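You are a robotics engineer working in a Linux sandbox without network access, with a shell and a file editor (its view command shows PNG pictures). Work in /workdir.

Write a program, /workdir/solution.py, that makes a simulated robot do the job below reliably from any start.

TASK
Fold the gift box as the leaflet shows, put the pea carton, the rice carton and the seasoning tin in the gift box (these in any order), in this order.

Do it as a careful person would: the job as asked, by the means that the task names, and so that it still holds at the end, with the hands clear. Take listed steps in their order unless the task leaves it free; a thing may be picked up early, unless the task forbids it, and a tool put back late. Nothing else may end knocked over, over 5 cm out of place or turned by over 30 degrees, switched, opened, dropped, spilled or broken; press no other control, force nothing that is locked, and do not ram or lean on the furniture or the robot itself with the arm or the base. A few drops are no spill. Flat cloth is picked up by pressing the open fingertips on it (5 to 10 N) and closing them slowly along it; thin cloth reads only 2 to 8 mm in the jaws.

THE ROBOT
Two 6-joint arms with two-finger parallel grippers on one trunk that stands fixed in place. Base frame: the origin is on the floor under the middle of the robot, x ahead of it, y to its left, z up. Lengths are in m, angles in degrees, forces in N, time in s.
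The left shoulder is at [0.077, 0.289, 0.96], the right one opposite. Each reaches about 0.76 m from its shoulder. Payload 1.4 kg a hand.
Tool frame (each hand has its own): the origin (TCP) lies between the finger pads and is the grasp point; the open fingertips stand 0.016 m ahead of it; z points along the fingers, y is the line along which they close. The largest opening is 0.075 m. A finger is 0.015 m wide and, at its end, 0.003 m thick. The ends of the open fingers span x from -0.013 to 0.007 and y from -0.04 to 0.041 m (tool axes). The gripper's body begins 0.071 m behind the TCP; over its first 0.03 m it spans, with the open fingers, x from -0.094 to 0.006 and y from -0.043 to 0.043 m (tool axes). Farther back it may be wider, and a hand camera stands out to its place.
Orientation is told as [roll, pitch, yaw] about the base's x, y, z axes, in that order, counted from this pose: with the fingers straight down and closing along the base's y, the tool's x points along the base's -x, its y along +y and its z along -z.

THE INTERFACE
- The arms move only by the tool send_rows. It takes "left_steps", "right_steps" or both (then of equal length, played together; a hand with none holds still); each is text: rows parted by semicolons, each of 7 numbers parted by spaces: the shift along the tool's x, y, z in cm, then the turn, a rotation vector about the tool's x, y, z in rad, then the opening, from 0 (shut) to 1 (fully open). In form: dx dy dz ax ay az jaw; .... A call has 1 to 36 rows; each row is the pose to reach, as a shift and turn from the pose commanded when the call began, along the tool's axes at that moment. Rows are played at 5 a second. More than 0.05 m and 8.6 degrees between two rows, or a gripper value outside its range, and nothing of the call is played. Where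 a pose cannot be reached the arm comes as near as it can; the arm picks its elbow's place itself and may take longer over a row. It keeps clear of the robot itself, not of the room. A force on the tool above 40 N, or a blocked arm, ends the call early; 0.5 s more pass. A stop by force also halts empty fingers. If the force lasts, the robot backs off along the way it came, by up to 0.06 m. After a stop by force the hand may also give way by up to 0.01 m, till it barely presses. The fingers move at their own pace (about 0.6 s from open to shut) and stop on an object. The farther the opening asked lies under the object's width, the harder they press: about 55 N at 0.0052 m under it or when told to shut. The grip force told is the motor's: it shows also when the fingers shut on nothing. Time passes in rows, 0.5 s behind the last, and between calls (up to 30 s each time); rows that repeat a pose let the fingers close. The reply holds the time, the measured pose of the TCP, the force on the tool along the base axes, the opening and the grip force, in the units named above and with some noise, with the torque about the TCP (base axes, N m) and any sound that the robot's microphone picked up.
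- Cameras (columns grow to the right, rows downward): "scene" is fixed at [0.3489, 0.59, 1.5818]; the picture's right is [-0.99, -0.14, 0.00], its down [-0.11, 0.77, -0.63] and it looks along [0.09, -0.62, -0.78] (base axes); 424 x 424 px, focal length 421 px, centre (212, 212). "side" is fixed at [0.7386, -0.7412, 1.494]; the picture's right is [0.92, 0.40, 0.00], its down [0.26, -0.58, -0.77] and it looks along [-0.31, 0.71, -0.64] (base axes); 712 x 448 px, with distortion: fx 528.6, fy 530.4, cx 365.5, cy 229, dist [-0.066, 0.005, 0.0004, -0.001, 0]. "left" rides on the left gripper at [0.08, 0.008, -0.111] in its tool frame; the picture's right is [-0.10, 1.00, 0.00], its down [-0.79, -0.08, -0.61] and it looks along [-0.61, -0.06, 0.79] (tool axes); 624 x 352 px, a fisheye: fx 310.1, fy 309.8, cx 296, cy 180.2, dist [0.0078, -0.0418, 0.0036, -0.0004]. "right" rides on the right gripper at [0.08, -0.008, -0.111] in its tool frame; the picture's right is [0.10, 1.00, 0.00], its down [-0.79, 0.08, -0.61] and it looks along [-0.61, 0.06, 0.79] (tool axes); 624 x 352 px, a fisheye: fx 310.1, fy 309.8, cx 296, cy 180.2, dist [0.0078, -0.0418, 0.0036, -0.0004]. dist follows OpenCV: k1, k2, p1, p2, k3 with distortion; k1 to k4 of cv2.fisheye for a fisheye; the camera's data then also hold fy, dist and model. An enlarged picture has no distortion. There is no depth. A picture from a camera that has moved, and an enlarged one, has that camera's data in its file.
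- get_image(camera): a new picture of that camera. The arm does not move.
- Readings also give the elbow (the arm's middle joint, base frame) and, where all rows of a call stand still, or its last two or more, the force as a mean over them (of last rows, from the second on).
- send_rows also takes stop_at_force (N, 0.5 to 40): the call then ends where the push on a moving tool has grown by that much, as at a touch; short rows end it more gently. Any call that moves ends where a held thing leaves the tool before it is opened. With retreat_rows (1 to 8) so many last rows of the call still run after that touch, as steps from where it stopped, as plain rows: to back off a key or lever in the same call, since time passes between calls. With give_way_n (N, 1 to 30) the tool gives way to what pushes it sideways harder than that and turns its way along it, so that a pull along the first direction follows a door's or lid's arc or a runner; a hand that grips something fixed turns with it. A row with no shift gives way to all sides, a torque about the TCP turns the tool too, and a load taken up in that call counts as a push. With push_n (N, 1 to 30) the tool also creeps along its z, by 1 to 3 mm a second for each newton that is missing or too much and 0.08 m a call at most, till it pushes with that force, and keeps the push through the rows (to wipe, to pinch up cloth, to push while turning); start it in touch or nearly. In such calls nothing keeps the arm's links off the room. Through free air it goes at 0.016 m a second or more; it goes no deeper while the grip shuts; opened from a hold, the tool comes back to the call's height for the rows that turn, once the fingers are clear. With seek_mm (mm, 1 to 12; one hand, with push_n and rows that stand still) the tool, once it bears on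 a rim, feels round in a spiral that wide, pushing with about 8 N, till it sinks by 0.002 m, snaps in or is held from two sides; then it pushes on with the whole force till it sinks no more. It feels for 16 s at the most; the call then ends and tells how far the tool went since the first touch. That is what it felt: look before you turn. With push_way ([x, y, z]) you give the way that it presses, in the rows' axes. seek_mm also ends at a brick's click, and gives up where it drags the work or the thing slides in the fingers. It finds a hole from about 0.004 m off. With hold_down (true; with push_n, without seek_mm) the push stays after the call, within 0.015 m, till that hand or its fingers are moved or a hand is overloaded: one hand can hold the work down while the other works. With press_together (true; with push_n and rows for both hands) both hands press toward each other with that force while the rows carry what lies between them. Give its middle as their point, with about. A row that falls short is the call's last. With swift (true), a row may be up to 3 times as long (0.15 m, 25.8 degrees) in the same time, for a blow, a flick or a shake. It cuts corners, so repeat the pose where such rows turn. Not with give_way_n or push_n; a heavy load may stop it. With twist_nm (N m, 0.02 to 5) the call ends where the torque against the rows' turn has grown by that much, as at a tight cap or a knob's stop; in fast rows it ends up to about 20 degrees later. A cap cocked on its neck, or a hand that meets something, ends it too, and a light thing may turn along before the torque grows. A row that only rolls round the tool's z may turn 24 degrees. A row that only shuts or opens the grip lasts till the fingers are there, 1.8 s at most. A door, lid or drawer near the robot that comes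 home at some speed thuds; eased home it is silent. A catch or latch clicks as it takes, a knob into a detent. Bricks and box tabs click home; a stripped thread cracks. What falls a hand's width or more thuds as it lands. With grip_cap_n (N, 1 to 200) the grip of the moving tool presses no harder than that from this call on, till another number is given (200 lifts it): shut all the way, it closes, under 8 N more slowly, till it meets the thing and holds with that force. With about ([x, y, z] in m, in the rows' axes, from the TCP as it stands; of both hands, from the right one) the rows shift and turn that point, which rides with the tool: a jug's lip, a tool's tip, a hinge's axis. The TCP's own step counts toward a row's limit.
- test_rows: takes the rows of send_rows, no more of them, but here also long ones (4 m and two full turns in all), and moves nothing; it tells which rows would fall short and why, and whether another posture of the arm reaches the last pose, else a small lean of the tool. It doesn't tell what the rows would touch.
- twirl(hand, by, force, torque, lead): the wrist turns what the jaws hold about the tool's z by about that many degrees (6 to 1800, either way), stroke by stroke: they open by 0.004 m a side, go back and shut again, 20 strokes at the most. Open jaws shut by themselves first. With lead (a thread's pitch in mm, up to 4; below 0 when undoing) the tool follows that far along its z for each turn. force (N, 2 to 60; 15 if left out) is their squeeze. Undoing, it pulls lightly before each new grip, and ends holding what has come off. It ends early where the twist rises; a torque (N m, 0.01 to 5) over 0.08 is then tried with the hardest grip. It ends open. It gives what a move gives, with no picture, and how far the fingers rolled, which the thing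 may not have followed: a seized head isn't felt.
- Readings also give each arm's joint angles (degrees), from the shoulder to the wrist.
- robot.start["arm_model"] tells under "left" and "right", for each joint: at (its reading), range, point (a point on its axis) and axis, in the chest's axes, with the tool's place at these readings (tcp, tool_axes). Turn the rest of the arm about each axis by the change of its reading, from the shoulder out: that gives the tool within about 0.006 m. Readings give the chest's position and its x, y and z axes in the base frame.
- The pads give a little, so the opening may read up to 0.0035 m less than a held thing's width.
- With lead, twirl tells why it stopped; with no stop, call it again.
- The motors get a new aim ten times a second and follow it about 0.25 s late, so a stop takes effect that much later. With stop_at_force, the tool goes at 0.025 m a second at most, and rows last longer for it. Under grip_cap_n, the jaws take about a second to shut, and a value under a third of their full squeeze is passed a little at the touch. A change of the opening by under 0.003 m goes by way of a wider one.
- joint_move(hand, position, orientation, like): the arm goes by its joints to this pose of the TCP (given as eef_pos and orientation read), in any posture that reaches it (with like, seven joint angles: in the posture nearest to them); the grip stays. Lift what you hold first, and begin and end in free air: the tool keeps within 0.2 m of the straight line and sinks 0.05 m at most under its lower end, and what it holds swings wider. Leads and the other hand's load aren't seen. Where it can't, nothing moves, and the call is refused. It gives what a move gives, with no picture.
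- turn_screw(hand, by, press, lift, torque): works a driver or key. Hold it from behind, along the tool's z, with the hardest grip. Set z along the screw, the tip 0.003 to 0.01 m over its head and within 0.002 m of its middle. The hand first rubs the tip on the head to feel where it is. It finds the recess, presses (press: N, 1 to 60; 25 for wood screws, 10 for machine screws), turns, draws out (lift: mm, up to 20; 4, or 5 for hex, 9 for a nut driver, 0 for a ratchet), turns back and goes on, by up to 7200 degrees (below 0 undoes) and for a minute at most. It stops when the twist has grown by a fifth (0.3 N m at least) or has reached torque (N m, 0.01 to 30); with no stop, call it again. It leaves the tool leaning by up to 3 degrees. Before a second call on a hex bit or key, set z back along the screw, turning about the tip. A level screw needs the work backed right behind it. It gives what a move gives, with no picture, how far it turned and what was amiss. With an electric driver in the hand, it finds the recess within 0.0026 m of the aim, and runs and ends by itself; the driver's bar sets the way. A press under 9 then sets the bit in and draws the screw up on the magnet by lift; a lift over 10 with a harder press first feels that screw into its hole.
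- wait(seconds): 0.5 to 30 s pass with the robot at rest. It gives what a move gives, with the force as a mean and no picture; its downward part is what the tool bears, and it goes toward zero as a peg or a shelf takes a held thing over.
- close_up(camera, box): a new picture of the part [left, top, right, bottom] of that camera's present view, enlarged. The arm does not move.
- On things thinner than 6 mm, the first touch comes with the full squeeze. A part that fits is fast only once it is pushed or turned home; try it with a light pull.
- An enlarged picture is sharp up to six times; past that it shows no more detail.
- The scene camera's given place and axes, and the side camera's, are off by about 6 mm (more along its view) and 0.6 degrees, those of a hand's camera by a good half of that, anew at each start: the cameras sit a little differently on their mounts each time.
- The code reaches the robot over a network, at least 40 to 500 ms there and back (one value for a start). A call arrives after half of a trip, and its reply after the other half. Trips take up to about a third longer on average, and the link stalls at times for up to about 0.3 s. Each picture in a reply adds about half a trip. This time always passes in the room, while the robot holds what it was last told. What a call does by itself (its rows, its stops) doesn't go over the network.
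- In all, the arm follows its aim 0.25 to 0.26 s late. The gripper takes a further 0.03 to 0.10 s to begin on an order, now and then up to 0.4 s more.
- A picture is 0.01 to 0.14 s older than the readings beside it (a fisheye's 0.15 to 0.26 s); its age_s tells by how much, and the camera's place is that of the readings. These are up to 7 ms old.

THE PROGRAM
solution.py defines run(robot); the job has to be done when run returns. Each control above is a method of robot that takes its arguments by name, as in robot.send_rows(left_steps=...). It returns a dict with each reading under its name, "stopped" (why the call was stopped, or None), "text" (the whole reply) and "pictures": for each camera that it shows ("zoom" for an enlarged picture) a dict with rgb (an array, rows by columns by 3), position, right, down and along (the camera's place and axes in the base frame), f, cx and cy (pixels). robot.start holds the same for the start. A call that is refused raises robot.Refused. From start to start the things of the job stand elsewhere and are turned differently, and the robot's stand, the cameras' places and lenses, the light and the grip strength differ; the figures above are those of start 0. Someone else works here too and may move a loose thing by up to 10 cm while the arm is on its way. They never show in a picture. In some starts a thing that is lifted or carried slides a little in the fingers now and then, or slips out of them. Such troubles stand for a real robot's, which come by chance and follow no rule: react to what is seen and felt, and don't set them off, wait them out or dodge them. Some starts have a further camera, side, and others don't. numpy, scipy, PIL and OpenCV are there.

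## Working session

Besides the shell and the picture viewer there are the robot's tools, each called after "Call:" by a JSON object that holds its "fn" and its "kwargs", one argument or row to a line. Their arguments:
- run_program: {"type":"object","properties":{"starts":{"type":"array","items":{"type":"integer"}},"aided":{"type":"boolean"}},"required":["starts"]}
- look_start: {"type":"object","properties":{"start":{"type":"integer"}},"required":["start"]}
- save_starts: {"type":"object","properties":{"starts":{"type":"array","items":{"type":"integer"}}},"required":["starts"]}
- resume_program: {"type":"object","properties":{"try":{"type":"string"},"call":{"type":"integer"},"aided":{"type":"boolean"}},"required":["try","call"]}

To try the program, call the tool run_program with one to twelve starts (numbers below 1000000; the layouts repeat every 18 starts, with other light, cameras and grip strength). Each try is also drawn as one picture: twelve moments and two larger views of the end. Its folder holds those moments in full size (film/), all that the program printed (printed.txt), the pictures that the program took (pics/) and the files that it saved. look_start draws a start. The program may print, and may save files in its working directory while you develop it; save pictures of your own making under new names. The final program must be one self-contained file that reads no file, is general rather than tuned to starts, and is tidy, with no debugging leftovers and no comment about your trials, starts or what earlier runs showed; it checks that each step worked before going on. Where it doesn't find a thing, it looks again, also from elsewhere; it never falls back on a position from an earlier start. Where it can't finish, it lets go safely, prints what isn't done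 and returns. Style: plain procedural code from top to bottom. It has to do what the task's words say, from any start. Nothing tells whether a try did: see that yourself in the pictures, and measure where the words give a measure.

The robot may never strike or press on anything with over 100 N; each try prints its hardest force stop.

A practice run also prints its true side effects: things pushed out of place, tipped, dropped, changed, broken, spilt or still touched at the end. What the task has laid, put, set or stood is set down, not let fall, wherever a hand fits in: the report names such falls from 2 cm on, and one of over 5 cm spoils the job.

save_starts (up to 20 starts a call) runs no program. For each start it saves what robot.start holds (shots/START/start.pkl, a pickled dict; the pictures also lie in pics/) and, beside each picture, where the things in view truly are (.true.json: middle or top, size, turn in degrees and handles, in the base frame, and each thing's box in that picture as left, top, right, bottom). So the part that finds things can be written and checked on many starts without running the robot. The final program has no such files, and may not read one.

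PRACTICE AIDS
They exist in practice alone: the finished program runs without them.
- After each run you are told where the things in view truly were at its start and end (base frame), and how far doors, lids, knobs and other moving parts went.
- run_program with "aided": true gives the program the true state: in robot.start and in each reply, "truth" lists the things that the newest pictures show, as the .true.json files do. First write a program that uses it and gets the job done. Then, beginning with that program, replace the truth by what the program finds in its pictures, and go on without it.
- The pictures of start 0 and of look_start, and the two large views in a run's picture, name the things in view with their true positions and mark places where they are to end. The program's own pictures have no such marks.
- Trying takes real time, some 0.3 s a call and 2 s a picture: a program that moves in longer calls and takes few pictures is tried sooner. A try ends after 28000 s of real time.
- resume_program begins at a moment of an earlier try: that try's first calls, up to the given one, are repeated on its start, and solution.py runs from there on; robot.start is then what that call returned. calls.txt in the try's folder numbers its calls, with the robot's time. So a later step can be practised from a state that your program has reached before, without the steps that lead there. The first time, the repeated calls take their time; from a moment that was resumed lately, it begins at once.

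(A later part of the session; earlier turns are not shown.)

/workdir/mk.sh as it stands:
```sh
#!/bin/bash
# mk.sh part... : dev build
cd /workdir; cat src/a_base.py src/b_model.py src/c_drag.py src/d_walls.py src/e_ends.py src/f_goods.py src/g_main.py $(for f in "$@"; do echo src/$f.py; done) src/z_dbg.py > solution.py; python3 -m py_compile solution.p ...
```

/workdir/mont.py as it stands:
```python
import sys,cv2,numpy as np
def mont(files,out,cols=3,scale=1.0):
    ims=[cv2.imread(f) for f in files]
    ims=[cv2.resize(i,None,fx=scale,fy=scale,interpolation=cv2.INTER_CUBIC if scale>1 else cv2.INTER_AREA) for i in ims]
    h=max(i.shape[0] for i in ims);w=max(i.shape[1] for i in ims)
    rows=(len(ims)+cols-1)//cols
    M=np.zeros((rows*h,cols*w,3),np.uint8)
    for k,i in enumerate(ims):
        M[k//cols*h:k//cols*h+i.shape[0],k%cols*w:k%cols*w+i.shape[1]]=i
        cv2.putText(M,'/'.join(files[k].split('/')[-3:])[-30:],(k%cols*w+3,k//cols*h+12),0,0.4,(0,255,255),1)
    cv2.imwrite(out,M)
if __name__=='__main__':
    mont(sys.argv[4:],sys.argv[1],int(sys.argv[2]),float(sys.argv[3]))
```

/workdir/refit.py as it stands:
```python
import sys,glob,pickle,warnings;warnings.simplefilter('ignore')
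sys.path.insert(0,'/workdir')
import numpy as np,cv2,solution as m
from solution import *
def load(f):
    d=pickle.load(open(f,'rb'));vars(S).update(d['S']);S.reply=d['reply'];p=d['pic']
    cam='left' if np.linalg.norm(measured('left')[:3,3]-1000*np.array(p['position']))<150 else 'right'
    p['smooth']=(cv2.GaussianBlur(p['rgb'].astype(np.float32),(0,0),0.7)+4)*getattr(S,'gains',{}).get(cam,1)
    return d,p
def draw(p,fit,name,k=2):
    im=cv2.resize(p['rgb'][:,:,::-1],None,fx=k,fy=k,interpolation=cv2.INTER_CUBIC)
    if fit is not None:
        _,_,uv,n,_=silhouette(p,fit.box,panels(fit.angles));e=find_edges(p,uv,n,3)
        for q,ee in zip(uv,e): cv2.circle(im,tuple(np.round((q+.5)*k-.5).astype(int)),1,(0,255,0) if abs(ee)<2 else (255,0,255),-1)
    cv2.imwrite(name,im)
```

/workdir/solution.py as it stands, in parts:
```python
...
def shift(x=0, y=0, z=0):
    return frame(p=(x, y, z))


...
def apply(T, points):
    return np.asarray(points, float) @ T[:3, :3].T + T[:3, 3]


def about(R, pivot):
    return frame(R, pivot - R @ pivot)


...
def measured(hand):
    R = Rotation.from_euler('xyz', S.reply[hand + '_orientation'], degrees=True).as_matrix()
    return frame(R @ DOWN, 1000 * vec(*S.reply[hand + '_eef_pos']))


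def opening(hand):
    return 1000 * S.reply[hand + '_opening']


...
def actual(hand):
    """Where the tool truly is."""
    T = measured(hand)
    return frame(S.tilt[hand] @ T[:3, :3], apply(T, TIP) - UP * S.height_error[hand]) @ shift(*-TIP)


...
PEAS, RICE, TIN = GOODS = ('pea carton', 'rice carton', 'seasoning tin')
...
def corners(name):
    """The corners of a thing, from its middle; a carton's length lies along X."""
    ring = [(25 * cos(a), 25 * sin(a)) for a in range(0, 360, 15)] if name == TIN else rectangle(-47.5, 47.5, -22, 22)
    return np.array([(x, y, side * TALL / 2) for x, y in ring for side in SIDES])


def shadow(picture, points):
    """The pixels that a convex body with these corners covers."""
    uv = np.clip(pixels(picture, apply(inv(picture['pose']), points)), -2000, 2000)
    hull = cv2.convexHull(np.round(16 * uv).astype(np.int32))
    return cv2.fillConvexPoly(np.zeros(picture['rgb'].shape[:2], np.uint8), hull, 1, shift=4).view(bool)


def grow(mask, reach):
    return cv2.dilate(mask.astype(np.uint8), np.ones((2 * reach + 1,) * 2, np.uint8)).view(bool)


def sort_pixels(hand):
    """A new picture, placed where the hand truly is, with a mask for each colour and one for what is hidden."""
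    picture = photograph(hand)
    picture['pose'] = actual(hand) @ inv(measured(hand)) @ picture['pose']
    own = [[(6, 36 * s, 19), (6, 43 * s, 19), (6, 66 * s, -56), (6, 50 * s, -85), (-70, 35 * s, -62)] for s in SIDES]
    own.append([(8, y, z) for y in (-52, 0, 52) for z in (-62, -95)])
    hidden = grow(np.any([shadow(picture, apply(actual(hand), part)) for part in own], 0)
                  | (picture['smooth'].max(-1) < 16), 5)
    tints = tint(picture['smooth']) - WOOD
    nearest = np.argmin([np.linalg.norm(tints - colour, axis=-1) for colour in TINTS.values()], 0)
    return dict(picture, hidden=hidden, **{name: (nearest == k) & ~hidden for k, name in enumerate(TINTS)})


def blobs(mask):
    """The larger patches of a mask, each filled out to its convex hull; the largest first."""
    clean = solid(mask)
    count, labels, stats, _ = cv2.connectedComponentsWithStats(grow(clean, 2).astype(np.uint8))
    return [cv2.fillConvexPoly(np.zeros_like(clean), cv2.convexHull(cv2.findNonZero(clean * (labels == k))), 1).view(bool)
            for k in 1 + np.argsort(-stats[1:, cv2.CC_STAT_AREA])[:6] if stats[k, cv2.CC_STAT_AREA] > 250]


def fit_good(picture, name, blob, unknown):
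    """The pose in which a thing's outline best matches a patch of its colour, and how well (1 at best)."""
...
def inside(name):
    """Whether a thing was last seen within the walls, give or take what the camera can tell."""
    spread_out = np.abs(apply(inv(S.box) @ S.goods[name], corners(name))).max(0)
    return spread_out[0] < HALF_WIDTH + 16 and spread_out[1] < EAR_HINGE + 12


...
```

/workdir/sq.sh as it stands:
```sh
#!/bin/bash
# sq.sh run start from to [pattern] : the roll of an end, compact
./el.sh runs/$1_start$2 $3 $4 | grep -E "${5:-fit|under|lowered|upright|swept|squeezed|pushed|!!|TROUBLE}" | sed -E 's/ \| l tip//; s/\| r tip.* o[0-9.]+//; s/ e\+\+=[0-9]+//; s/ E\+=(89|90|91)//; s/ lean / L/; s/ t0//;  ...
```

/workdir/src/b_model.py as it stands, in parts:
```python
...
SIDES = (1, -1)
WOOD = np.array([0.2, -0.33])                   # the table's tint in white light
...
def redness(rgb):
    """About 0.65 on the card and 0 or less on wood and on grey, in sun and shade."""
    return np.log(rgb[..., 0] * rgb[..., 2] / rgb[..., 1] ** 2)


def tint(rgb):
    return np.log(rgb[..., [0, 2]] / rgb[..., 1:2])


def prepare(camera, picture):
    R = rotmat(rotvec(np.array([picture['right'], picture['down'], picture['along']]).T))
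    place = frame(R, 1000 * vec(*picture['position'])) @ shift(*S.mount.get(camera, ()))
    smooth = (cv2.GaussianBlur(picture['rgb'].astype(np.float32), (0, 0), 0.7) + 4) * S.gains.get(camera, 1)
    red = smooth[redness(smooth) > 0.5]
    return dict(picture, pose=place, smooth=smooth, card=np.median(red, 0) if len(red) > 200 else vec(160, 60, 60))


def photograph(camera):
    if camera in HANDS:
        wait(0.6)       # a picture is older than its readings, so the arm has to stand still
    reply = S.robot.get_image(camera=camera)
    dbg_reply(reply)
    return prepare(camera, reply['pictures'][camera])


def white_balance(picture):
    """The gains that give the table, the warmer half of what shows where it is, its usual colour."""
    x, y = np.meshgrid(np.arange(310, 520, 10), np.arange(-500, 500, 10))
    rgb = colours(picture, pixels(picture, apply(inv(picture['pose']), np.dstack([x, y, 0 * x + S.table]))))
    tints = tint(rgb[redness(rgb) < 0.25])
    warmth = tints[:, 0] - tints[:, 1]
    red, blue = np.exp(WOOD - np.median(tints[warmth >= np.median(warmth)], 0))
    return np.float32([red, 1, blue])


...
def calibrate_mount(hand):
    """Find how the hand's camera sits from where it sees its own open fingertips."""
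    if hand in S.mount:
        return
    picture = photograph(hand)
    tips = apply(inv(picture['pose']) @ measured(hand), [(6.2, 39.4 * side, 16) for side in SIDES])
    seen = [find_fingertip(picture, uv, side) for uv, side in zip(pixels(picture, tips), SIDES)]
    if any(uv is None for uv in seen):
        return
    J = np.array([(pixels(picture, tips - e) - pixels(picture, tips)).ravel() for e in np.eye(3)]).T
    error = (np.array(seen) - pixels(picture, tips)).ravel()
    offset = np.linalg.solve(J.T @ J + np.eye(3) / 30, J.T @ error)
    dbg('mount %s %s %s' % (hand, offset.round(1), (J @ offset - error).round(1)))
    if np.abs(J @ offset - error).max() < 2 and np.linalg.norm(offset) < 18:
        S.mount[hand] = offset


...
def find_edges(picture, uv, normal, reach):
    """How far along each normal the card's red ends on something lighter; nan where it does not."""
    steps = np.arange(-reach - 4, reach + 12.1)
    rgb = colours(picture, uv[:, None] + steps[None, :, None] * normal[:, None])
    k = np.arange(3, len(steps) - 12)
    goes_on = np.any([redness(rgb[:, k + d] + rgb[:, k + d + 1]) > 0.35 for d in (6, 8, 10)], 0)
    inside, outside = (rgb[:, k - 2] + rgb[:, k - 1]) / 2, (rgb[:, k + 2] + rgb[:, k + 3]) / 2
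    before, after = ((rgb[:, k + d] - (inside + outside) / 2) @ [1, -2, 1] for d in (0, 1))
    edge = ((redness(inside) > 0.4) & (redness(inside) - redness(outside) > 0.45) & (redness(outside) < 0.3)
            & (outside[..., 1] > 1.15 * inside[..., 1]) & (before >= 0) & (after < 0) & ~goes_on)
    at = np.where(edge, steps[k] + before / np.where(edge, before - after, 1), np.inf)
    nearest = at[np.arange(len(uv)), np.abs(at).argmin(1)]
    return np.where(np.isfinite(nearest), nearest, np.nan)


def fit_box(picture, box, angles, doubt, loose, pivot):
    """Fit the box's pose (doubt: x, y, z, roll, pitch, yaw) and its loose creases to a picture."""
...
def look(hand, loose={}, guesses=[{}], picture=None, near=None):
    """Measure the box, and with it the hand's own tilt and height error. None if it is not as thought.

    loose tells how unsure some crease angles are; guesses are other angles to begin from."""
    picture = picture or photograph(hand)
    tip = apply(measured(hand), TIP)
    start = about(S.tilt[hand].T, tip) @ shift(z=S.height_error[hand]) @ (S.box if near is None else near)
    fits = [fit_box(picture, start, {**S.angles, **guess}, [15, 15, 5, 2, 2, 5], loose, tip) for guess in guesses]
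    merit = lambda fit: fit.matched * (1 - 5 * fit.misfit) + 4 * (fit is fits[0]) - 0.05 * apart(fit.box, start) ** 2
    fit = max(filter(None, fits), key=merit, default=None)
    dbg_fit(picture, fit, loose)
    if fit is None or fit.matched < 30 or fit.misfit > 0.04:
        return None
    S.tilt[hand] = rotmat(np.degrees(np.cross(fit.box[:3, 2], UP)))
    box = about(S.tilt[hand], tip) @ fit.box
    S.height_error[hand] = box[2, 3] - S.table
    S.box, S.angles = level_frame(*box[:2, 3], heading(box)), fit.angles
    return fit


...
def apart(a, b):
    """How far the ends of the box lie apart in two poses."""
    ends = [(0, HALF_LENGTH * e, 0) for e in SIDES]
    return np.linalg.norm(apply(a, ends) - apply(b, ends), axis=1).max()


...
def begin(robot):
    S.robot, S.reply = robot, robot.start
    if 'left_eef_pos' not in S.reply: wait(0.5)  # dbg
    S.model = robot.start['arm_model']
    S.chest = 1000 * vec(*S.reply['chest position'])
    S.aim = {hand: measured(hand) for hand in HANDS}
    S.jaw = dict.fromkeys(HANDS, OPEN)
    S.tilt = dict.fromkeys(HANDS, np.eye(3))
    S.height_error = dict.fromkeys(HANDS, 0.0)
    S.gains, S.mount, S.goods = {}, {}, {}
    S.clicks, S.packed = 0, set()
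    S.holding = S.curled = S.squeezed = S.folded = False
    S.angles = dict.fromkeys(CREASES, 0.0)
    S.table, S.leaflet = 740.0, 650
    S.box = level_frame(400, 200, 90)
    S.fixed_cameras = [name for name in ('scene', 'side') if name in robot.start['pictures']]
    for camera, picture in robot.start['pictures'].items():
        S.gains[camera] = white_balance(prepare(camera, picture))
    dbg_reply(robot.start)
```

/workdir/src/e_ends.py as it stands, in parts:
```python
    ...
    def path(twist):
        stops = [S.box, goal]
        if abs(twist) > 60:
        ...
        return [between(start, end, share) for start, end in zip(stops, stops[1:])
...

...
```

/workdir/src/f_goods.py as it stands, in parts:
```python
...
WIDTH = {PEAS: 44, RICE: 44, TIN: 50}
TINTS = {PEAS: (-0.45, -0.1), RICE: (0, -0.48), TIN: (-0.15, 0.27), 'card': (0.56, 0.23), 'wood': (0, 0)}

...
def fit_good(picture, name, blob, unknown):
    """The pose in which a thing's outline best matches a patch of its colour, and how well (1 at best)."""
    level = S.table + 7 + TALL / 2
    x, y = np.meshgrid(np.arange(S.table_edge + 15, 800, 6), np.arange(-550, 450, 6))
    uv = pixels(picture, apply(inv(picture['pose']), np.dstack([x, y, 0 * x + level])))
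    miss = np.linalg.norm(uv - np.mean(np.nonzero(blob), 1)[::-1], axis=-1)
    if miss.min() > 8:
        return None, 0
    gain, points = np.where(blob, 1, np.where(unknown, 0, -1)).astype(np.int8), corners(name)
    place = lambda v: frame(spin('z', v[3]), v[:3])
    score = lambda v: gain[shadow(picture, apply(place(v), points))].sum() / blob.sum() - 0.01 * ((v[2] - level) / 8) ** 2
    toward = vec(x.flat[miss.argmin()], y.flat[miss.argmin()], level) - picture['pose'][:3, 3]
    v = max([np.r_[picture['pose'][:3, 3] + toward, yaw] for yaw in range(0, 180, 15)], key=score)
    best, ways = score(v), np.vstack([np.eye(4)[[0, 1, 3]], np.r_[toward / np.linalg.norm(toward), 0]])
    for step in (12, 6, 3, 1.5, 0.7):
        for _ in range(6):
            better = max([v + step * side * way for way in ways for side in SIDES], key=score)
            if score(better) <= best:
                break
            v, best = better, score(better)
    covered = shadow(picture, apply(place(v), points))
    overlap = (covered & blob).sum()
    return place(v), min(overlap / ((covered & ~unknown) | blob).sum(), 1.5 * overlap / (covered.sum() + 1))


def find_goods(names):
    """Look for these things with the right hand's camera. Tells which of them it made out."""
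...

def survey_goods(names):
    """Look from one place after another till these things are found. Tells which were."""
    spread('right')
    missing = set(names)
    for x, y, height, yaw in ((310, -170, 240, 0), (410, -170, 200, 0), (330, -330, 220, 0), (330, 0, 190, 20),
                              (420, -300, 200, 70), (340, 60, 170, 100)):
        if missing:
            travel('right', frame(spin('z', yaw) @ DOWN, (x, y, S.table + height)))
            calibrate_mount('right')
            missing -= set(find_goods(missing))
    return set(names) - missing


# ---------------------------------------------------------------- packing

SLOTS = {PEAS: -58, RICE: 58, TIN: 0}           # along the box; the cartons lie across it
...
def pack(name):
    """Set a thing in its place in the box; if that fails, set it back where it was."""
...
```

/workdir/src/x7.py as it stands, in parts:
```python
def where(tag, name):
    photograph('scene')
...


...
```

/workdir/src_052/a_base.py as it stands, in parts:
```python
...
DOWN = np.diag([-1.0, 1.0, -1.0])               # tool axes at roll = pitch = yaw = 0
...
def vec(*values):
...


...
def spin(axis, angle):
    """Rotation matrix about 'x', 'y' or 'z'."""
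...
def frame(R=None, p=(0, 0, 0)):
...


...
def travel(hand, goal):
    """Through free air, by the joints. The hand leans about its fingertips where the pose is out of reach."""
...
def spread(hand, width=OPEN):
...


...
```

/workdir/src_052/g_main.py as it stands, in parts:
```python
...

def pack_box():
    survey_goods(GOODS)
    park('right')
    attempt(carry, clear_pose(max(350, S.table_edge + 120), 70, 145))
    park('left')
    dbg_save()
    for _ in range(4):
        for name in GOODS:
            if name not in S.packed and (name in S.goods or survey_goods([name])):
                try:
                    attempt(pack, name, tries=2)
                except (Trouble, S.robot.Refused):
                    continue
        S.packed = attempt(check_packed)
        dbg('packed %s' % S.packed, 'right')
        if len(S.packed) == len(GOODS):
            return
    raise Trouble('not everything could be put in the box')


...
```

View /workdir/v.png

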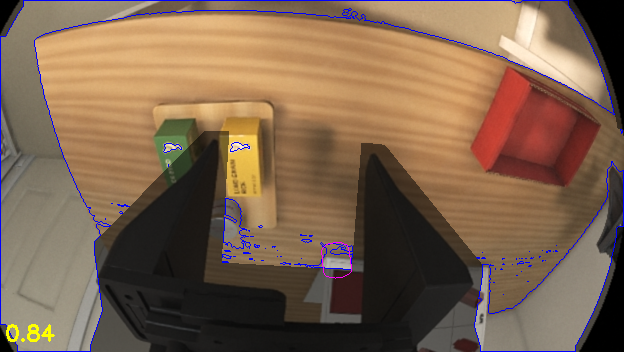

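```bash
cd /workdir && cp solution.py /tmp/old_solution.py && python3 - <<'EOF'
p='src/f_goods.py'; g=open(p).read()
a=g.index("def shadow("); b=g.index("def sort_pixels")
helpers=g[a:b]; g=g[:a]+g[b:]
a=g.index("    own = [[(6, 36 * s"); b=g.index("    tints = tint(picture['smooth']) - WOOD")
g=g[:a]+"""    hidden = grow(own_fingers(picture, hand, actual(hand)) | (picture['smooth'].max(-1) < 16), 5)
"""+g[b:]
g=g.replace("""            picture = photograph(hand)
            picture['smooth'][grow(""","""            picture = past_fingers(hand)
            picture['smooth'][grow(""")
open(p,'w').write(g)
p='src/b_model.py'; s=open(p).read()
s=s.replace("def white_balance(picture):", helpers+'''def own_fingers(picture, hand, tool):
    """The pixels that the gripper covers in its camera's picture."""
    outline = ((6, -1.5, 19), (6, 5.5, 19), (6, 28.5, -56), (6, 12.5, -85), (-70, -2.5, -62))
    parts = [[(x, side * (opening(hand) / 2 + y), z) for x, y, z in outline] for side in SIDES]
    parts.append([(8, y, z) for y in (-52, 0, 52) for z in (-62, -95)])
    return np.any([shadow(picture, apply(tool, part)) for part in parts], 0)


def past_fingers(hand):
    """A new picture with the gripper blanked out."""
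    picture = photograph(hand)
    picture['smooth'][grow(own_fingers(picture, hand, measured(hand)), 1)] = np.nan
    return picture


def white_balance(picture):''')
s=s.replace("picture = picture or photograph(hand)","picture = picture or past_fingers(hand)")
s=s.replace('''ends on something lighter; nan''','''ends on wood or something lighter; nan''')
s=s.replace("""    edge = ((redness(inside) > 0.4) & (redness(inside) - redness(outside) > 0.45) & (redness(outside) < 0.3)
            & (outside[..., 1] > 1.15 * inside[..., 1]) & (before >= 0) & (after < 0) & ~goes_on)
""","""    light = outside[..., 1] > inside[..., 1] * np.where(outside[..., 0] > 1.45 * outside[..., 2], 0.6, 1.15)
    edge = ((redness(inside) > 0.4) & (redness(inside) - redness(outside) > 0.45) & (redness(outside) < 0.3)
            & light & (before >= 0) & (after < 0) & ~goes_on)
""")
open(p,'w').write(s)
EOF
./mk.sh; cat > reg.py <<'EOF'
# reg.py: refit saved pictures with old (/tmp/old_solution.py) and new code
import sys,glob,pickle,warnings,os,importlib.util; warnings.simplefilter('ignore'); os.chdir('/tmp')
import numpy as np,cv2; from multiprocessing import Pool
def mod(n,f):
    s=importlib.util.spec_from_file_location(n,f); m=importlib.util.module_from_spec(s); s.loader.exec_module(m); return m
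M=[mod('o','/tmp/old_solution.py'),mod('n','/workdir/solution.py')]
def one(f):
    d=pickle.load(open(f,'rb')); out=[]
    if d['fit'] is None: return f,None
    for m in M:
        S=m.S; vars(S).update(d['S']); S.reply=d['reply']; p=dict(d['pic'])
        h='left' if np.linalg.norm(m.measured('left')[:3,3]-1000*np.array(p['position']))<150 else 'right'
        if m.opening(h)<70: return f,None
        p['smooth']=(cv2.GaussianBlur(p['rgb'].astype(np.float32),(0,0),0.7)+4)*S.gains.get(h,1)
        if hasattr(m,'own_fingers'): p['smooth'][m.grow(m.own_fingers(p,h,m.measured(h)),1)]=np.nan
        tip=m.apply(m.measured(h),m.TIP); start=m.about(S.tilt[h].T,tip)@m.shift(z=S.height_error[h])@S.box
        if m.apart(start,d['fit'].box)>40: return f,None
        ang={**S.angles,**{k:d['truth'][k][0] for k in d['loose'] if k in d['truth'] and d['truth'][k][1]}}
        t=m.fit_box(p,start,ang,[15,15,5,2,2,5],d['loose'],tip)
        out.append((0,1,99,0) if t is None else (t.matched,t.misfit,max([abs(t.angles[k]-d['truth'][k][0]) for k in d['loose'] if k in d['truth'] and d['truth'][k][1] and k[0]=='wall']+[0]),m.apart(t.box,d['fit'].box)))
    return f,out
if __name__=='__main__':
    fs=sorted(sum([glob.glob('/workdir/runs/%s/fit*.pkl'%a) for a in sys.argv[1:]],[]))
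    R=[(f,o) for f,o in Pool(2).map(one,fs,4) if o]; A=np.array([o for f,o in R])
    for k in (0,1): print(len(A),'matched mean %.0f min %.0f <45: %d  misfit>.04: %d  wall err mean %.2f >6: %d'%(A[:,k,0].mean(),A[:,k,0].min(),(A[:,k,0]<45).sum(),(A[:,k,1]>.04).sum(),A[:,k,2].mean(),(A[:,k,2]>6).sum()))
    for f,o in R:
        if o[1][0]<45 or o[1][1]>.04 or o[1][2]>6 or o[1][3]>9: print(f[14:-4],*['%d/%.3f/%.0f/%.0f'%tuple(x) for x in o])
EOF
time python3 reg.py '059_*' '056_start3[2468]' | head -40
```

```text
487 matched mean 122 min 10 <45: 6  misfit>.04: 38  wall err mean 1.58 >6: 34
487 matched mean 111 min 9 <45: 6  misfit>.04: 6  wall err mean 0.35 >6: 2
056_start34/fit019 119/0.000/6/0 108/0.000/7/2
056_start34/fit026 122/0.000/6/0 110/0.000/7/1
056_start36/fit009 17/0.119/0/0 20/0.124/0/12
056_start36/fit030 129/0.000/1/0 65/0.000/0/9
056_start38/fit029 122/0.000/0/1 75/0.000/1/9
059_start41/fit009 16/0.106/0/0 13/0.099/0/7
059_start43/fit009 10/0.223/0/0 10/0.211/0/1
059_start43/fit025 81/0.000/1/3 56/0.000/0/14
059_start44/fit008 21/0.122/0/0 18/0.121/0/3
059_start44/fit024 134/0.000/1/0 66/0.000/0/11
059_start45/fit020 88/0.079/21/7 85/0.000/1/11
059_start45/fit022 99/0.079/20/6 82/0.000/1/12
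059_start45/fit026 115/0.069/20/4 90/0.000/1/10
059_start45/fit028 99/0.078/21/5 86/0.000/1/10
059_start45/fit030 99/0.079/21/5 81/0.000/1/10
059_start45/fit036 99/0.091/22/6 87/0.000/1/11
059_start45/fit038 99/0.081/21/7 82/0.000/1/13
059_start45/fit046 88/0.079/21/7 82/0.000/1/12
059_start47/fit035 107/0.000/0/2 65/0.000/0/11
059_start48/fit008 11/0.121/0/0 9/0.109/0/1
059_start48/fit012 18/0.088/0/0 18/0.081/0/3
059_start48/fit043 87/0.000/2/3 60/0.000/1/11
real	2m12.008s
user	4m10.976s
sys	0m2.745s
```

```bash
cd /workdir && cat > regg.py <<'EOF'
import sys,glob,pickle,warnings,os; warnings.simplefilter('ignore'); sys.path.insert(0,'/workdir'); os.chdir('/tmp')
import numpy as np,cv2,solution as m; from solution import *; from multiprocessing import Pool
def one(f):
    d=pickle.load(open(f,'rb')); vars(S).update(d['S']); S.reply=d['reply']; name=d['name']; t=d['truth']
    if not t or not hasattr(S,'table_edge') or np.linalg.norm(measured('right')[:3,3]-1000*np.array(d['pic']['position']))>150: return None
    m.photograph=lambda c: prepare(c,d['pic'])
    picture = sort_pixels('right')
    patches = {n: blobs(picture[n]) for n in (PEAS, RICE)}
    cartons = np.any([picture['hidden']] + [found[0] for found in patches.values() if found], 0)
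    patches[TIN] = blobs(picture[TIN] & ~grow(cartons, 2)); out=[]
    for blob in patches[name]:
        place,match=fit_good(picture,name,blob,cartons|picture['card'])
        if match>0.7:
            c=shadow(picture,apply(place,corners(name))); e=np.linalg.norm(place[:2,3]-1000*vec(*t['centre'][:2]))
            out.append((f[14:-4],name[:4],match,(c&blob).sum()/c.sum(),e,t['centre'][2]<0.768,measured('right')[2,3]-740,blob.sum()))
    return out
if __name__=='__main__':
    fs=sorted(sum([glob.glob('/workdir/runs/%s/good*.pkl'%a) for a in sys.argv[1:]],[]))
    R=[r for o in Pool(2).map(one,fs,4) if o for r in o]
    for r in R:
        if r[4]>25: print('FALSE %s %s m%.2f vis%.2f e%.0f box%d h%.0f n%d'%r)
    for tag,sel in (('survey',lambda r:not r[5] and r[6]>160),('hover',lambda r:not r[5] and r[6]<=160),('box',lambda r:r[5])):
        for n in ('pea ','rice','seas'):
            A=np.array([r[2:4] for r in R if r[4]<=25 and sel(r) and r[1]==n])
            print(tag,n,len(A),'match',np.percentile(A[:,0],[0,10,50]).round(2).tolist(),'vis',np.percentile(A[:,1],[0,10,25,50]).round(2).tolist())
EOF
time python3 regg.py '059_*' '056_*' '052_*' | tail -30
```

```text
FALSE 056_start37/good049 seas m0.82 vis0.55 e317 box0 h201 n901
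FALSE 056_start37/good063 seas m0.74 vis0.66 e305 box1 h227 n902
FALSE 056_start38/good004 rice m0.98 vis0.90 e27 box0 h239 n3510
FALSE 056_start38/good006 pea  m0.95 vis0.96 e35 box0 h239 n3176
FALSE 056_start38/good057 seas m0.72 vis0.70 e257 box0 h127 n1501
FALSE 056_start38/good062 pea  m0.89 vis0.79 e33 box1 h227 n4083
FALSE 056_start39/good005 rice m0.75 vis0.50 e27 box0 h239 n1564
FALSE 059_start41/good063 seas m0.71 vis0.48 e340 box1 h219 n481
FALSE 059_start42/good006 seas m0.71 vis0.63 e504 box0 h239 n611
FALSE 059_start42/good047 seas m0.94 vis0.94 e26 box0 h219 n1513
FALSE 059_start42/good060 pea  m0.95 vis0.80 e30 box1 h214 n3629
FALSE 059_start43/good005 seas m0.82 vis0.64 e202 box0 h238 n717
FALSE 059_start43/good044 seas m0.85 vis0.67 e219 box0 h240 n675
FALSE 059_start44/good004 rice m0.83 vis0.57 e44 box0 h239 n1689
FALSE 059_start44/good042 rice m0.82 vis0.65 e45 box0 h240 n1719
FALSE 059_start44/good044 pea  m0.97 vis0.98 e26 box0 h240 n2336
FALSE 059_start44/good057 seas m0.74 vis0.49 e279 box0 h139 n812
FALSE 059_start46/good004 pea  m0.90 vis0.92 e30 box0 h242 n2306
FALSE 059_start46/good058 pea  m0.93 vis0.80 e26 box1 h234 n3505
FALSE 059_start47/good067 seas m0.84 vis0.94 e96 box1 h224 n519
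FALSE 059_start48/good072 pea  m0.92 vis0.85 e26 box1 h216 n3658
survey pea  47 match [0.82, 0.86, 0.94] vis [0.55, 0.61, 0.86, 0.9]
survey rice 49 match [0.73, 0.89, 0.97] vis [0.48, 0.59, 0.65, 0.89]
survey seas 64 match [0.71, 0.86, 0.96] vis [0.48, 0.61, 0.91, 0.95]
hover pea  26 match [0.95, 0.96, 0.98] vis [0.96, 0.97, 0.98, 0.98]
hover rice 28 match [0.94, 0.96, 0.98] vis [0.95, 0.97, 0.98, 0.99]
hover seas 36 match [0.81, 0.95, 0.97] vis [0.93, 0.96, 0.97, 0.98]
box pea  27 match [0.84, 0.85, 0.9] vis [0.7, 0.75, 0.77, 0.79]
box rice 31 match [0.89, 0.94, 0.97] vis [0.79, 0.8, 0.83, 0.84]
box seas 23 match [0.97, 0.99, 0.99] vis [0.86, 0.89, 0.9, 0.91]
real	0m28.689s
user	0m50.092s
sys	0m4.060s
```

```bash
cd /workdir && cat > /tmp/t.py <<'EOF'
import sys,time,glob; sys.path.insert(0,'/workdir')
from refit import *
for i,f in enumerate(('056_start36/fit030','059_start43/fit025')):
    d,p=load('runs/'+f+'.pkl'); h='left' if np.linalg.norm(measured('left')[:3,3]-1000*np.array(p['position']))<150 else 'right'
    p['rgb']=p['rgb'].copy(); cv2.drawContours(p['rgb'],cv2.findContours(grow(own_fingers(p,h,measured(h)),1).astype(np.uint8),cv2.RETR_LIST,cv2.CHAIN_APPROX_NONE)[0],-1,(0,200,255),1)
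    draw(p,d['fit'],'/tmp/v%d.png'%i,1.3)
EOF
python3 /tmp/t.py; python3 mont.py v.png 2 1 /tmp/v0.png /tmp/v1.png; grep "good67" runs/059_start47/log.txt | cut -c1-100
```

```text
 670 good67 seas match 0.99 at [351.6  68.3 770.4] yaw -24 err [ 1.6 -8.7  5.4] 28
```

View /workdir/v.png

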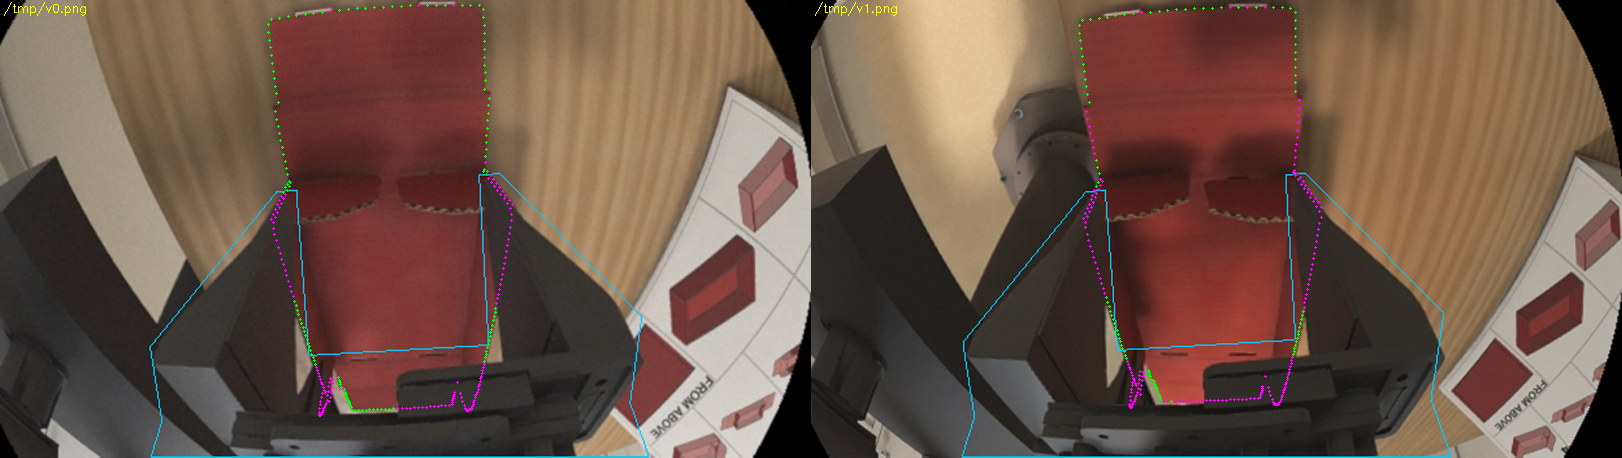

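```bash
cd /workdir && python3 - <<'EOF'
p='src/b_model.py'; s=open(p).read()
s=s.replace("""    picture['smooth'][grow(own_fingers(picture, hand, measured(hand)), 1)] = np.nan
""","""    picture['smooth'][own_fingers(picture, hand, measured(hand)) & ~warm(picture['smooth'])] = np.nan
""")
s=s.replace("np.where(outside[..., 0] > 1.45 * outside[..., 2], 0.6, 1.15)","np.where(warm(outside), 0.6, 1.15)")
s=s.replace("def tint(rgb):","""def warm(rgb):
    \"\"\"True on wood and card, not on grey.\"\"\"
    return rgb[..., 0] > 1.4 * rgb[..., 2]


def tint(rgb):""")
open(p,'w').write(s)
p='src/f_goods.py'; g=open(p).read()
g=g.replace("""    return place(v), min(overlap / ((covered & ~unknown) | blob).sum(), 1.5 * overlap / (covered.sum() + 1))
""","""    visible = overlap / (covered.sum() + 1)     # other things are grey too, so more of the tin has to show
    return place(v), min(overlap / ((covered & ~unknown) | blob).sum(), visible * (1 if name == TIN else 1.5))
""")
a=g.index("def survey_goods"); b=g.index("# ---------------------------------------------------------------- packing")
g=g[:a]+'''def survey_goods(names):
    """Look from one place after another, each time beginning with a new one. Tells which things were found."""
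    spread('right')
    missing = set(names)
    for _ in range(len(S.lookouts)):
        if missing:
            x, y, height, yaw = S.lookouts[0]
            S.lookouts = S.lookouts[1:] + S.lookouts[:1]
            travel('right', frame(spin('z', yaw) @ DOWN, (x, y, S.table + height)))
            calibrate_mount('right')
            missing -= set(find_goods(missing))
    return set(names) - missing


'''+g[b:]
g=g.replace("""TINTS = {""","""LOOKOUTS = [(330, -190, 240, 0), (480, -210, 220, 0), (330, -330, 220, 0), (470, -330, 200, 0), (330, -60, 220, 20),
            (420, -300, 200, 70), (340, 60, 170, 100)]      # x, y, height and yaw of the right hand
TINTS = {""")
open(p,'w').write(g)
p='src/g_main.py'; g=open(p).read()
g=g.replace("""                except (Trouble, S.robot.Refused):
                    continue
""","""                except (Trouble, S.robot.Refused):
                    del S.goods[name]
""")
g=g.replace("""def pack_box():
    survey_goods(GOODS)""","""def pack_box():
    S.lookouts = LOOKOUTS
    survey_goods(GOODS)""")
open(p,'w').write(g)
p='src/b_model.py'; s=open(p).read()
s=s.replace("S.clicks, S.packed = 0, set()","S.clicks, S.packed, S.lookouts = 0, set(), LOOKOUTS")
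open(p,'w').write(s)
r=open('reg.py').read()
r=r.replace("p['smooth'][m.grow(m.own_fingers(p,h,m.measured(h)),1)]=np.nan","p['smooth'][m.own_fingers(p,h,m.measured(h))&~m.warm(p['smooth'])]=np.nan")
open('reg.py','w').write(r)
EOF
./mk.sh; python3 reg.py '059_*' '056_start3[2468]' | head -30; ./sq.sh 059 48 560 760 "squeezed|pushed|click|top |fit" | tail -12 | cut -c1-100
```

```text
487 matched mean 122 min 10 <45: 6  misfit>.04: 38  wall err mean 1.58 >6: 34
487 matched mean 123 min 10 <45: 6  misfit>.04: 6  wall err mean 0.36 >6: 2
056_start34/fit019 119/0.000/6/0 119/0.000/7/1
056_start34/fit026 122/0.000/6/0 122/0.000/6/0
056_start36/fit009 17/0.119/0/0 17/0.119/0/0
059_start41/fit009 16/0.106/0/0 16/0.106/0/0
059_start43/fit009 10/0.223/0/0 10/0.222/0/2
059_start43/fit031 72/0.000/1/8 70/0.000/1/10
059_start44/fit008 21/0.122/0/0 21/0.122/0/0
059_start45/fit020 88/0.079/21/7 99/0.000/1/11
059_start45/fit022 99/0.079/20/6 100/0.000/1/12
059_start45/fit026 115/0.069/20/4 104/0.000/1/10
059_start45/fit028 99/0.078/21/5 93/0.000/0/11
059_start45/fit030 99/0.079/21/5 94/0.000/1/11
059_start45/fit036 99/0.091/22/6 101/0.000/1/12
059_start45/fit038 99/0.081/21/7 95/0.000/1/13
059_start45/fit046 88/0.079/21/7 98/0.000/1/12
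059_start48/fit008 11/0.121/0/0 11/0.121/0/0
059_start48/fit012 18/0.088/0/0 18/0.088/0/0
059_start48/fit043 87/0.000/2/3 79/0.000/0/10
 596 fit49 95/0 
 622 fit50 136/0 
 637 fit51 137/0 E+ 2~2(0) t+ 3~4(1) i+ 3~4(1)
 672 squeezed [3 108 13] F [-0 3 2] o8 i 110 t 70 w-=88
 !! ['click, click']
 675 pushed [5 111 -3] F [-0 1 18] o9 i 95 t 86 w-=89
 683 fit52 118/0 E+ 87~1(90) t+ 87~5(85) i+ 93~5(94)
 693 top [-2 109 54] F [-3 -0 20] o69 i 93 t 86 w-=89
 700 fit53 95/0 E+ 90~1(90) t+ 87~5(86) i+ 93~5(93)
 717 fit58 102/0 
 741 fit60 152/0 
 756 fit62 153/0 
```

```bash
cd /workdir && ls && wc -l src/*.py && cat mk.sh && cat src/a_base.py
```

```text
__pycache__
cam.py
dev.py
e1.py
e2.py
e3.py
e4.py
el.sh
ev.py
geo.py
harness.py
last.sh
lg.sh
log.txt
mk.sh
mont.py
moves.txt
ortho.py
pics
refit.py
reg.py
regg.py
runs
shots
sm.sh
sm2.sh
solution.py
sq.sh
src
src_049
src_052
src_ctx4
src_ctx5
src_ctx6
st.sh
start0
t1.py
t10.py
t11.py
t12.py
t13.py
t14.py
t2.py
t3.py
t4.py
t5.py
t6.py
t7.py
t8.py
t9.py
v
v.png
vf.py
vis.py
  291 src/a_base.py
  369 src/b_model.py
   67 src/c_drag.py
  105 src/d_walls.py
  291 src/e_ends.py
  246 src/f_goods.py
   85 src/g_main.py
    1 src/state.py
   23 src/x1.py
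   16 src/x2.py
   19 src/x3.py
    9 src/x4.py
   16 src/x5.py
   14 src/x6.py
   26 src/x7.py
   73 src/z_dbg.py
 1651 total
#!/bin/bash
# mk.sh part... : dev build
cd /workdir; cat src/a_base.py src/b_model.py src/c_drag.py src/d_walls.py src/e_ends.py src/f_goods.py src/g_main.py $(for f in "$@"; do echo src/$f.py; done) src/z_dbg.py > solution.py; python3 -m py_compile solution.py
"""Fold the gift box as its leaflet shows, then set the two cartons and the tin in it.

Lengths are in mm, angles in degrees, poses are 4 x 4 matrices. The box frame lies on the table
under the middle of the box's floor, with Y along the box and Z up.
"""
from types import SimpleNamespace

import cv2
import numpy as np
from scipy.spatial.transform import Rotation

HANDS = ('left', 'right')
OPEN = 75.0                                     # widest opening of the jaws
TIP = np.array([0.0, 0.0, 16.0])                # between the fingertips, in the tool frame
UP = np.array([0.0, 0.0, 1.0])
DOWN = np.diag([-1.0, 1.0, -1.0])               # tool axes at roll = pitch = yaw = 0
JOINTS = [0, 1, 3, 4, 5, 6]                     # the joints that move, of the seven that are read
STIFFNESS = np.array([80, 80, 80, 10, 10, 10])  # of those joints, N m / rad

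S = SimpleNamespace()                           # the robot and what is known of the scene
inv = np.linalg.inv


class Trouble(Exception):
    """A step did not work, even after retries."""


# ---------------------------------------------------------------- geometry

def vec(*values):
    return np.array(values, float)


def sin(angle):
    return np.sin(np.radians(angle))


def cos(angle):
    return np.cos(np.radians(angle))


def wrap(angle, period=360):
    return (angle + period / 2) % period - period / 2


def spin(axis, angle):
    """Rotation matrix about 'x', 'y' or 'z'."""
    i, j = {'x': (1, 2), 'y': (2, 0), 'z': (0, 1)}[axis]
    R = np.eye(3)
    R[i, i] = R[j, j] = cos(angle)
    R[j, i], R[i, j] = sin(angle), -sin(angle)
    return R


def frame(R=None, p=(0, 0, 0)):
    T = np.eye(4)
    T[:3, 3] = p
    if R is not None:
        T[:3, :3] = R
    return T


def shift(x=0, y=0, z=0):
    return frame(p=(x, y, z))


def turn(axis, angle):
    return frame(spin(axis, angle))


def apply(T, points):
    return np.asarray(points, float) @ T[:3, :3].T + T[:3, 3]


def about(R, pivot):
    return frame(R, pivot - R @ pivot)


def rotvec(R):
    return Rotation.from_matrix(R).as_rotvec(degrees=True)


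def rotmat(v):
    return Rotation.from_rotvec(v, degrees=True).as_matrix()


def heading(T):
    """Direction of a level frame's Y axis, counted from the base's x."""
    return np.degrees(np.arctan2(T[1, 1], T[0, 1]))


def level_frame(x, y, direction):
    return frame(spin('z', direction - 90), (x, y, S.table))


# ---------------------------------------------------------------- arm model

def forward(hand, q):
    """Tool pose and Jacobian (mm and rad for each rad) at these joint angles."""
    model = S.model[hand]
    T = shift(*S.chest)
    points, axes = [], []
    for joint, angle in zip(JOINTS, q):
        point, axis = 1000 * vec(*model['point'][joint]), vec(*model['axis'][joint])
        axis /= np.linalg.norm(axis)
        points.append(apply(T, point))
        axes.append(T[:3, :3] @ axis)
        T = T @ about(rotmat(axis * (angle - model['at'][joint])), point)
    T = T @ frame(rotmat(rotvec(np.array(model['tool_axes']).T)), 1000 * vec(*model['tcp']))
    return T, np.vstack([np.cross(axes, T[:3, 3] - points).T, np.transpose(axes)])


def joints_for(hand, T):
    q = vec(*S.reply[hand + '_joint angles'])[JOINTS]
    scale = vec(.001, .001, .001, 1, 1, 1)
    for _ in range(40):
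        now, J = forward(hand, q)
        error = np.r_[T[:3, 3] - now[:3, 3], np.radians(rotvec(T[:3, :3] @ now[:3, :3].T))] * scale
        if np.abs(error).max() < 1e-5:
            break
        J = J * scale[:, None]
        step = np.degrees(np.linalg.solve(J.T @ J + 1e-5 * np.eye(6), J.T @ error))
        q += step * min(1, 20 / np.abs(step).max())
    return q


def room(hand, *poses):
    """The least distance of a joint from its limits in these poses; below 0 if out of reach or at the trunk."""
    limits, least = np.array(S.model[hand]['range'])[JOINTS], 99
    for T in poses:
        q = joints_for(hand, T)
        if np.abs(forward(hand, q)[0] - T).max() > 0.05:
            return -99
        camera, wrist = apply(T, [(80, 0, -111), (-44, 0, -131)])[:, 0]
        least = min(least, *wrap(q) - limits[:, 0], *limits[:, 1] - wrap(q), camera - 180, wrist - 230)
    return least


def loaded(hand, T, force, at=TIP):
    """The command that makes the soft arm, standing at T, exert this force at a point of the tool."""
    q = joints_for(hand, T)
    torque = forward(hand, q)[1].T @ np.r_[force, np.cross(T[:3, :3] @ at, force)] / 1000
    return forward(hand, q + np.degrees(torque / STIFFNESS))[0]


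# ---------------------------------------------------------------- moving

def measured(hand):
    R = Rotation.from_euler('xyz', S.reply[hand + '_orientation'], degrees=True).as_matrix()
    return frame(R @ DOWN, 1000 * vec(*S.reply[hand + '_eef_pos']))


def opening(hand):
    return 1000 * S.reply[hand + '_opening']


def take_reply(reply):
    S.reply = reply
    dbg_reply(reply)
    S.clicks += sum(line.count('click') for line in reply['text'].splitlines() if line.startswith('heard'))
    if reply.get('stopped'):
        S.aim = {hand: measured(hand) for hand in HANDS}
    return reply.get('stopped')


def wait(seconds):
    take_reply(S.robot.wait(seconds=seconds))


def travel(hand, goal):
    """Through free air, by the joints. The hand leans about its fingertips where the pose is out of reach."""
    leans = [vec(x, y, 0) for x in range(-30, 31, 10) for y in range(-30, 31, 10)]
    for lean in sorted(leans, key=np.linalg.norm):
        T = about(rotmat(lean), apply(goal, TIP)) @ goal
        if room(hand, T) > 1:
            angles = Rotation.from_matrix(T[:3, :3] @ DOWN).as_euler('xyz', degrees=True)
            try:
                reply = S.robot.joint_move(hand=hand, position=(T[:3, 3] / 1000).tolist(), orientation=angles.tolist())
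            except S.robot.Refused:
                dbg('refused %s %s %s room %.0f' % (hand, T[:3, 3], angles, room(hand, T)))
                continue
            if lean.any(): dbg('leaned %s %s' % (lean, T[:3, 3]))  # dbg
            S.aim[hand] = T
            return take_reply(reply)
    raise Trouble('the %s hand cannot get where it should' % hand)


def move(hand, *poses, jaw=None, step=25, rate=7, rest=0, **options):
    """Straight through these poses, in rows of at most step mm and rate degrees. Tells why it stopped.

    jaw is one opening, or one for each pose."""
    poses = poses or [S.aim[hand]]
    rows, last = [], S.aim[hand]
    for T, width in zip(poses, np.broadcast_to(S.jaw[hand] if jaw is None else jaw, len(poses))):
        way, twist = T[:3, 3] - last[:3, 3], rotvec(last[:3, :3].T @ T[:3, :3])
        count = int(max(np.linalg.norm(way) / step, np.linalg.norm(twist) / rate) - 1e-6) + 1
        rows += [(frame(last[:3, :3] @ rotmat(twist * k / count), last[:3, 3] + way * k / count), width)
                 for k in range(1, count + 1)]
        last = T
    rows += rows[-1:] * rest
    for first in range(0, len(rows), 36):
        part = rows[first:first + 36]
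        steps = [(inv(S.aim[hand]) @ T, width) for T, width in part]
        text = ';'.join(' '.join('%.4f' % v for v in (*D[:3, 3] / 10, *np.radians(rotvec(D[:3, :3])), width / OPEN))
                        for D, width in steps)
        S.aim[hand], S.jaw[hand] = part[-1]
        stopped = take_reply(S.robot.send_rows(**{hand + '_steps': text}, **options))
        if stopped:
            return stopped
    return None


def arrive(hand, T, **options):
    """Move to T in free air and take out what the soft joints lag behind."""
    stopped = move(hand, T, **options)
    if not stopped:
        now = measured(hand)
        way, twist = T[:3, 3] - now[:3, 3], rotvec(T[:3, :3] @ now[:3, :3].T)
        if 1 < np.linalg.norm(way) < 15:
            stopped = move(hand, frame(rotmat(0.7 * twist) @ T[:3, :3], T[:3, 3] + 0.8 * way))
    return stopped


def grip(hand, force=200):
    move(hand, jaw=0, grip_cap_n=force)
    return opening(hand)


def spread(hand, width=OPEN):
    if S.jaw[hand] != width:
        move(hand, jaw=width, grip_cap_n=200)


def relax(hand):
    """Take the load off a hand where it stands."""
    move(hand, measured(hand), step=10, rate=3)


def rise(hand, height):
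    move(hand, shift(z=height) @ S.aim[hand])


# ---------------------------------------------------------------- poses in the box frame

def axes(closing, lean=0, pitch=0):
    """Fingers down with the tool's y heading this way from the box's X; lean lifts the +y finger."""
    return spin('z', closing - 90) @ spin('x', lean) @ DOWN @ spin('y', pitch)


def finger(side, width):
    """The inner face of one fingertip, in the tool frame."""
    return TIP + vec(0, side * width / 2, 0)


def command(hand, T):
    """What the arm has to read when its tool truly is at T."""
    return frame(S.tilt[hand].T @ T[:3, :3], apply(T, TIP) + UP * S.height_error[hand]) @ shift(*-TIP)


def actual(hand):
    """Where the tool truly is."""
    T = measured(hand)
    return frame(S.tilt[hand] @ T[:3, :3], apply(T, TIP) - UP * S.height_error[hand]) @ shift(*-TIP)


def in_box(hand):
    return inv(S.box) @ actual(hand)


def pose(hand, point, R, at=TIP, force=None):
    """The command that puts a point of the tool at a point of the box frame, pressing with a force."""
    T = command(hand, S.box @ frame(R, point) @ shift(*-at))
    return T if force is None else loaded(hand, T, S.box[:3, :3] @ force, at)


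def press(hand, at, force):
    """Press straight down with a point of the tool, from the pose in which the hand now stands."""
    return move(hand, loaded(hand, measured(hand), -UP * force, at), step=6, rate=3, rest=1)


def land(hand, point, R, force, at=TIP):
    """Set both fingertips down, the point between them here, and let the wrist settle on them."""
    arrive(hand, pose(hand, point + UP * 10, R))
    move(hand, pose(hand, point, R), pose(hand, point, R, force=-UP * force), step=6, rate=3)
    press(hand, at, force)
    dbg('land2', hand)
    error = apply(in_box(hand), TIP)[2] - point[2]
    if not -22 < error < 12:
        raise Trouble('the %s hand did not come down where it should' % hand)
    S.height_error[hand] += error
    return in_box(hand)
```

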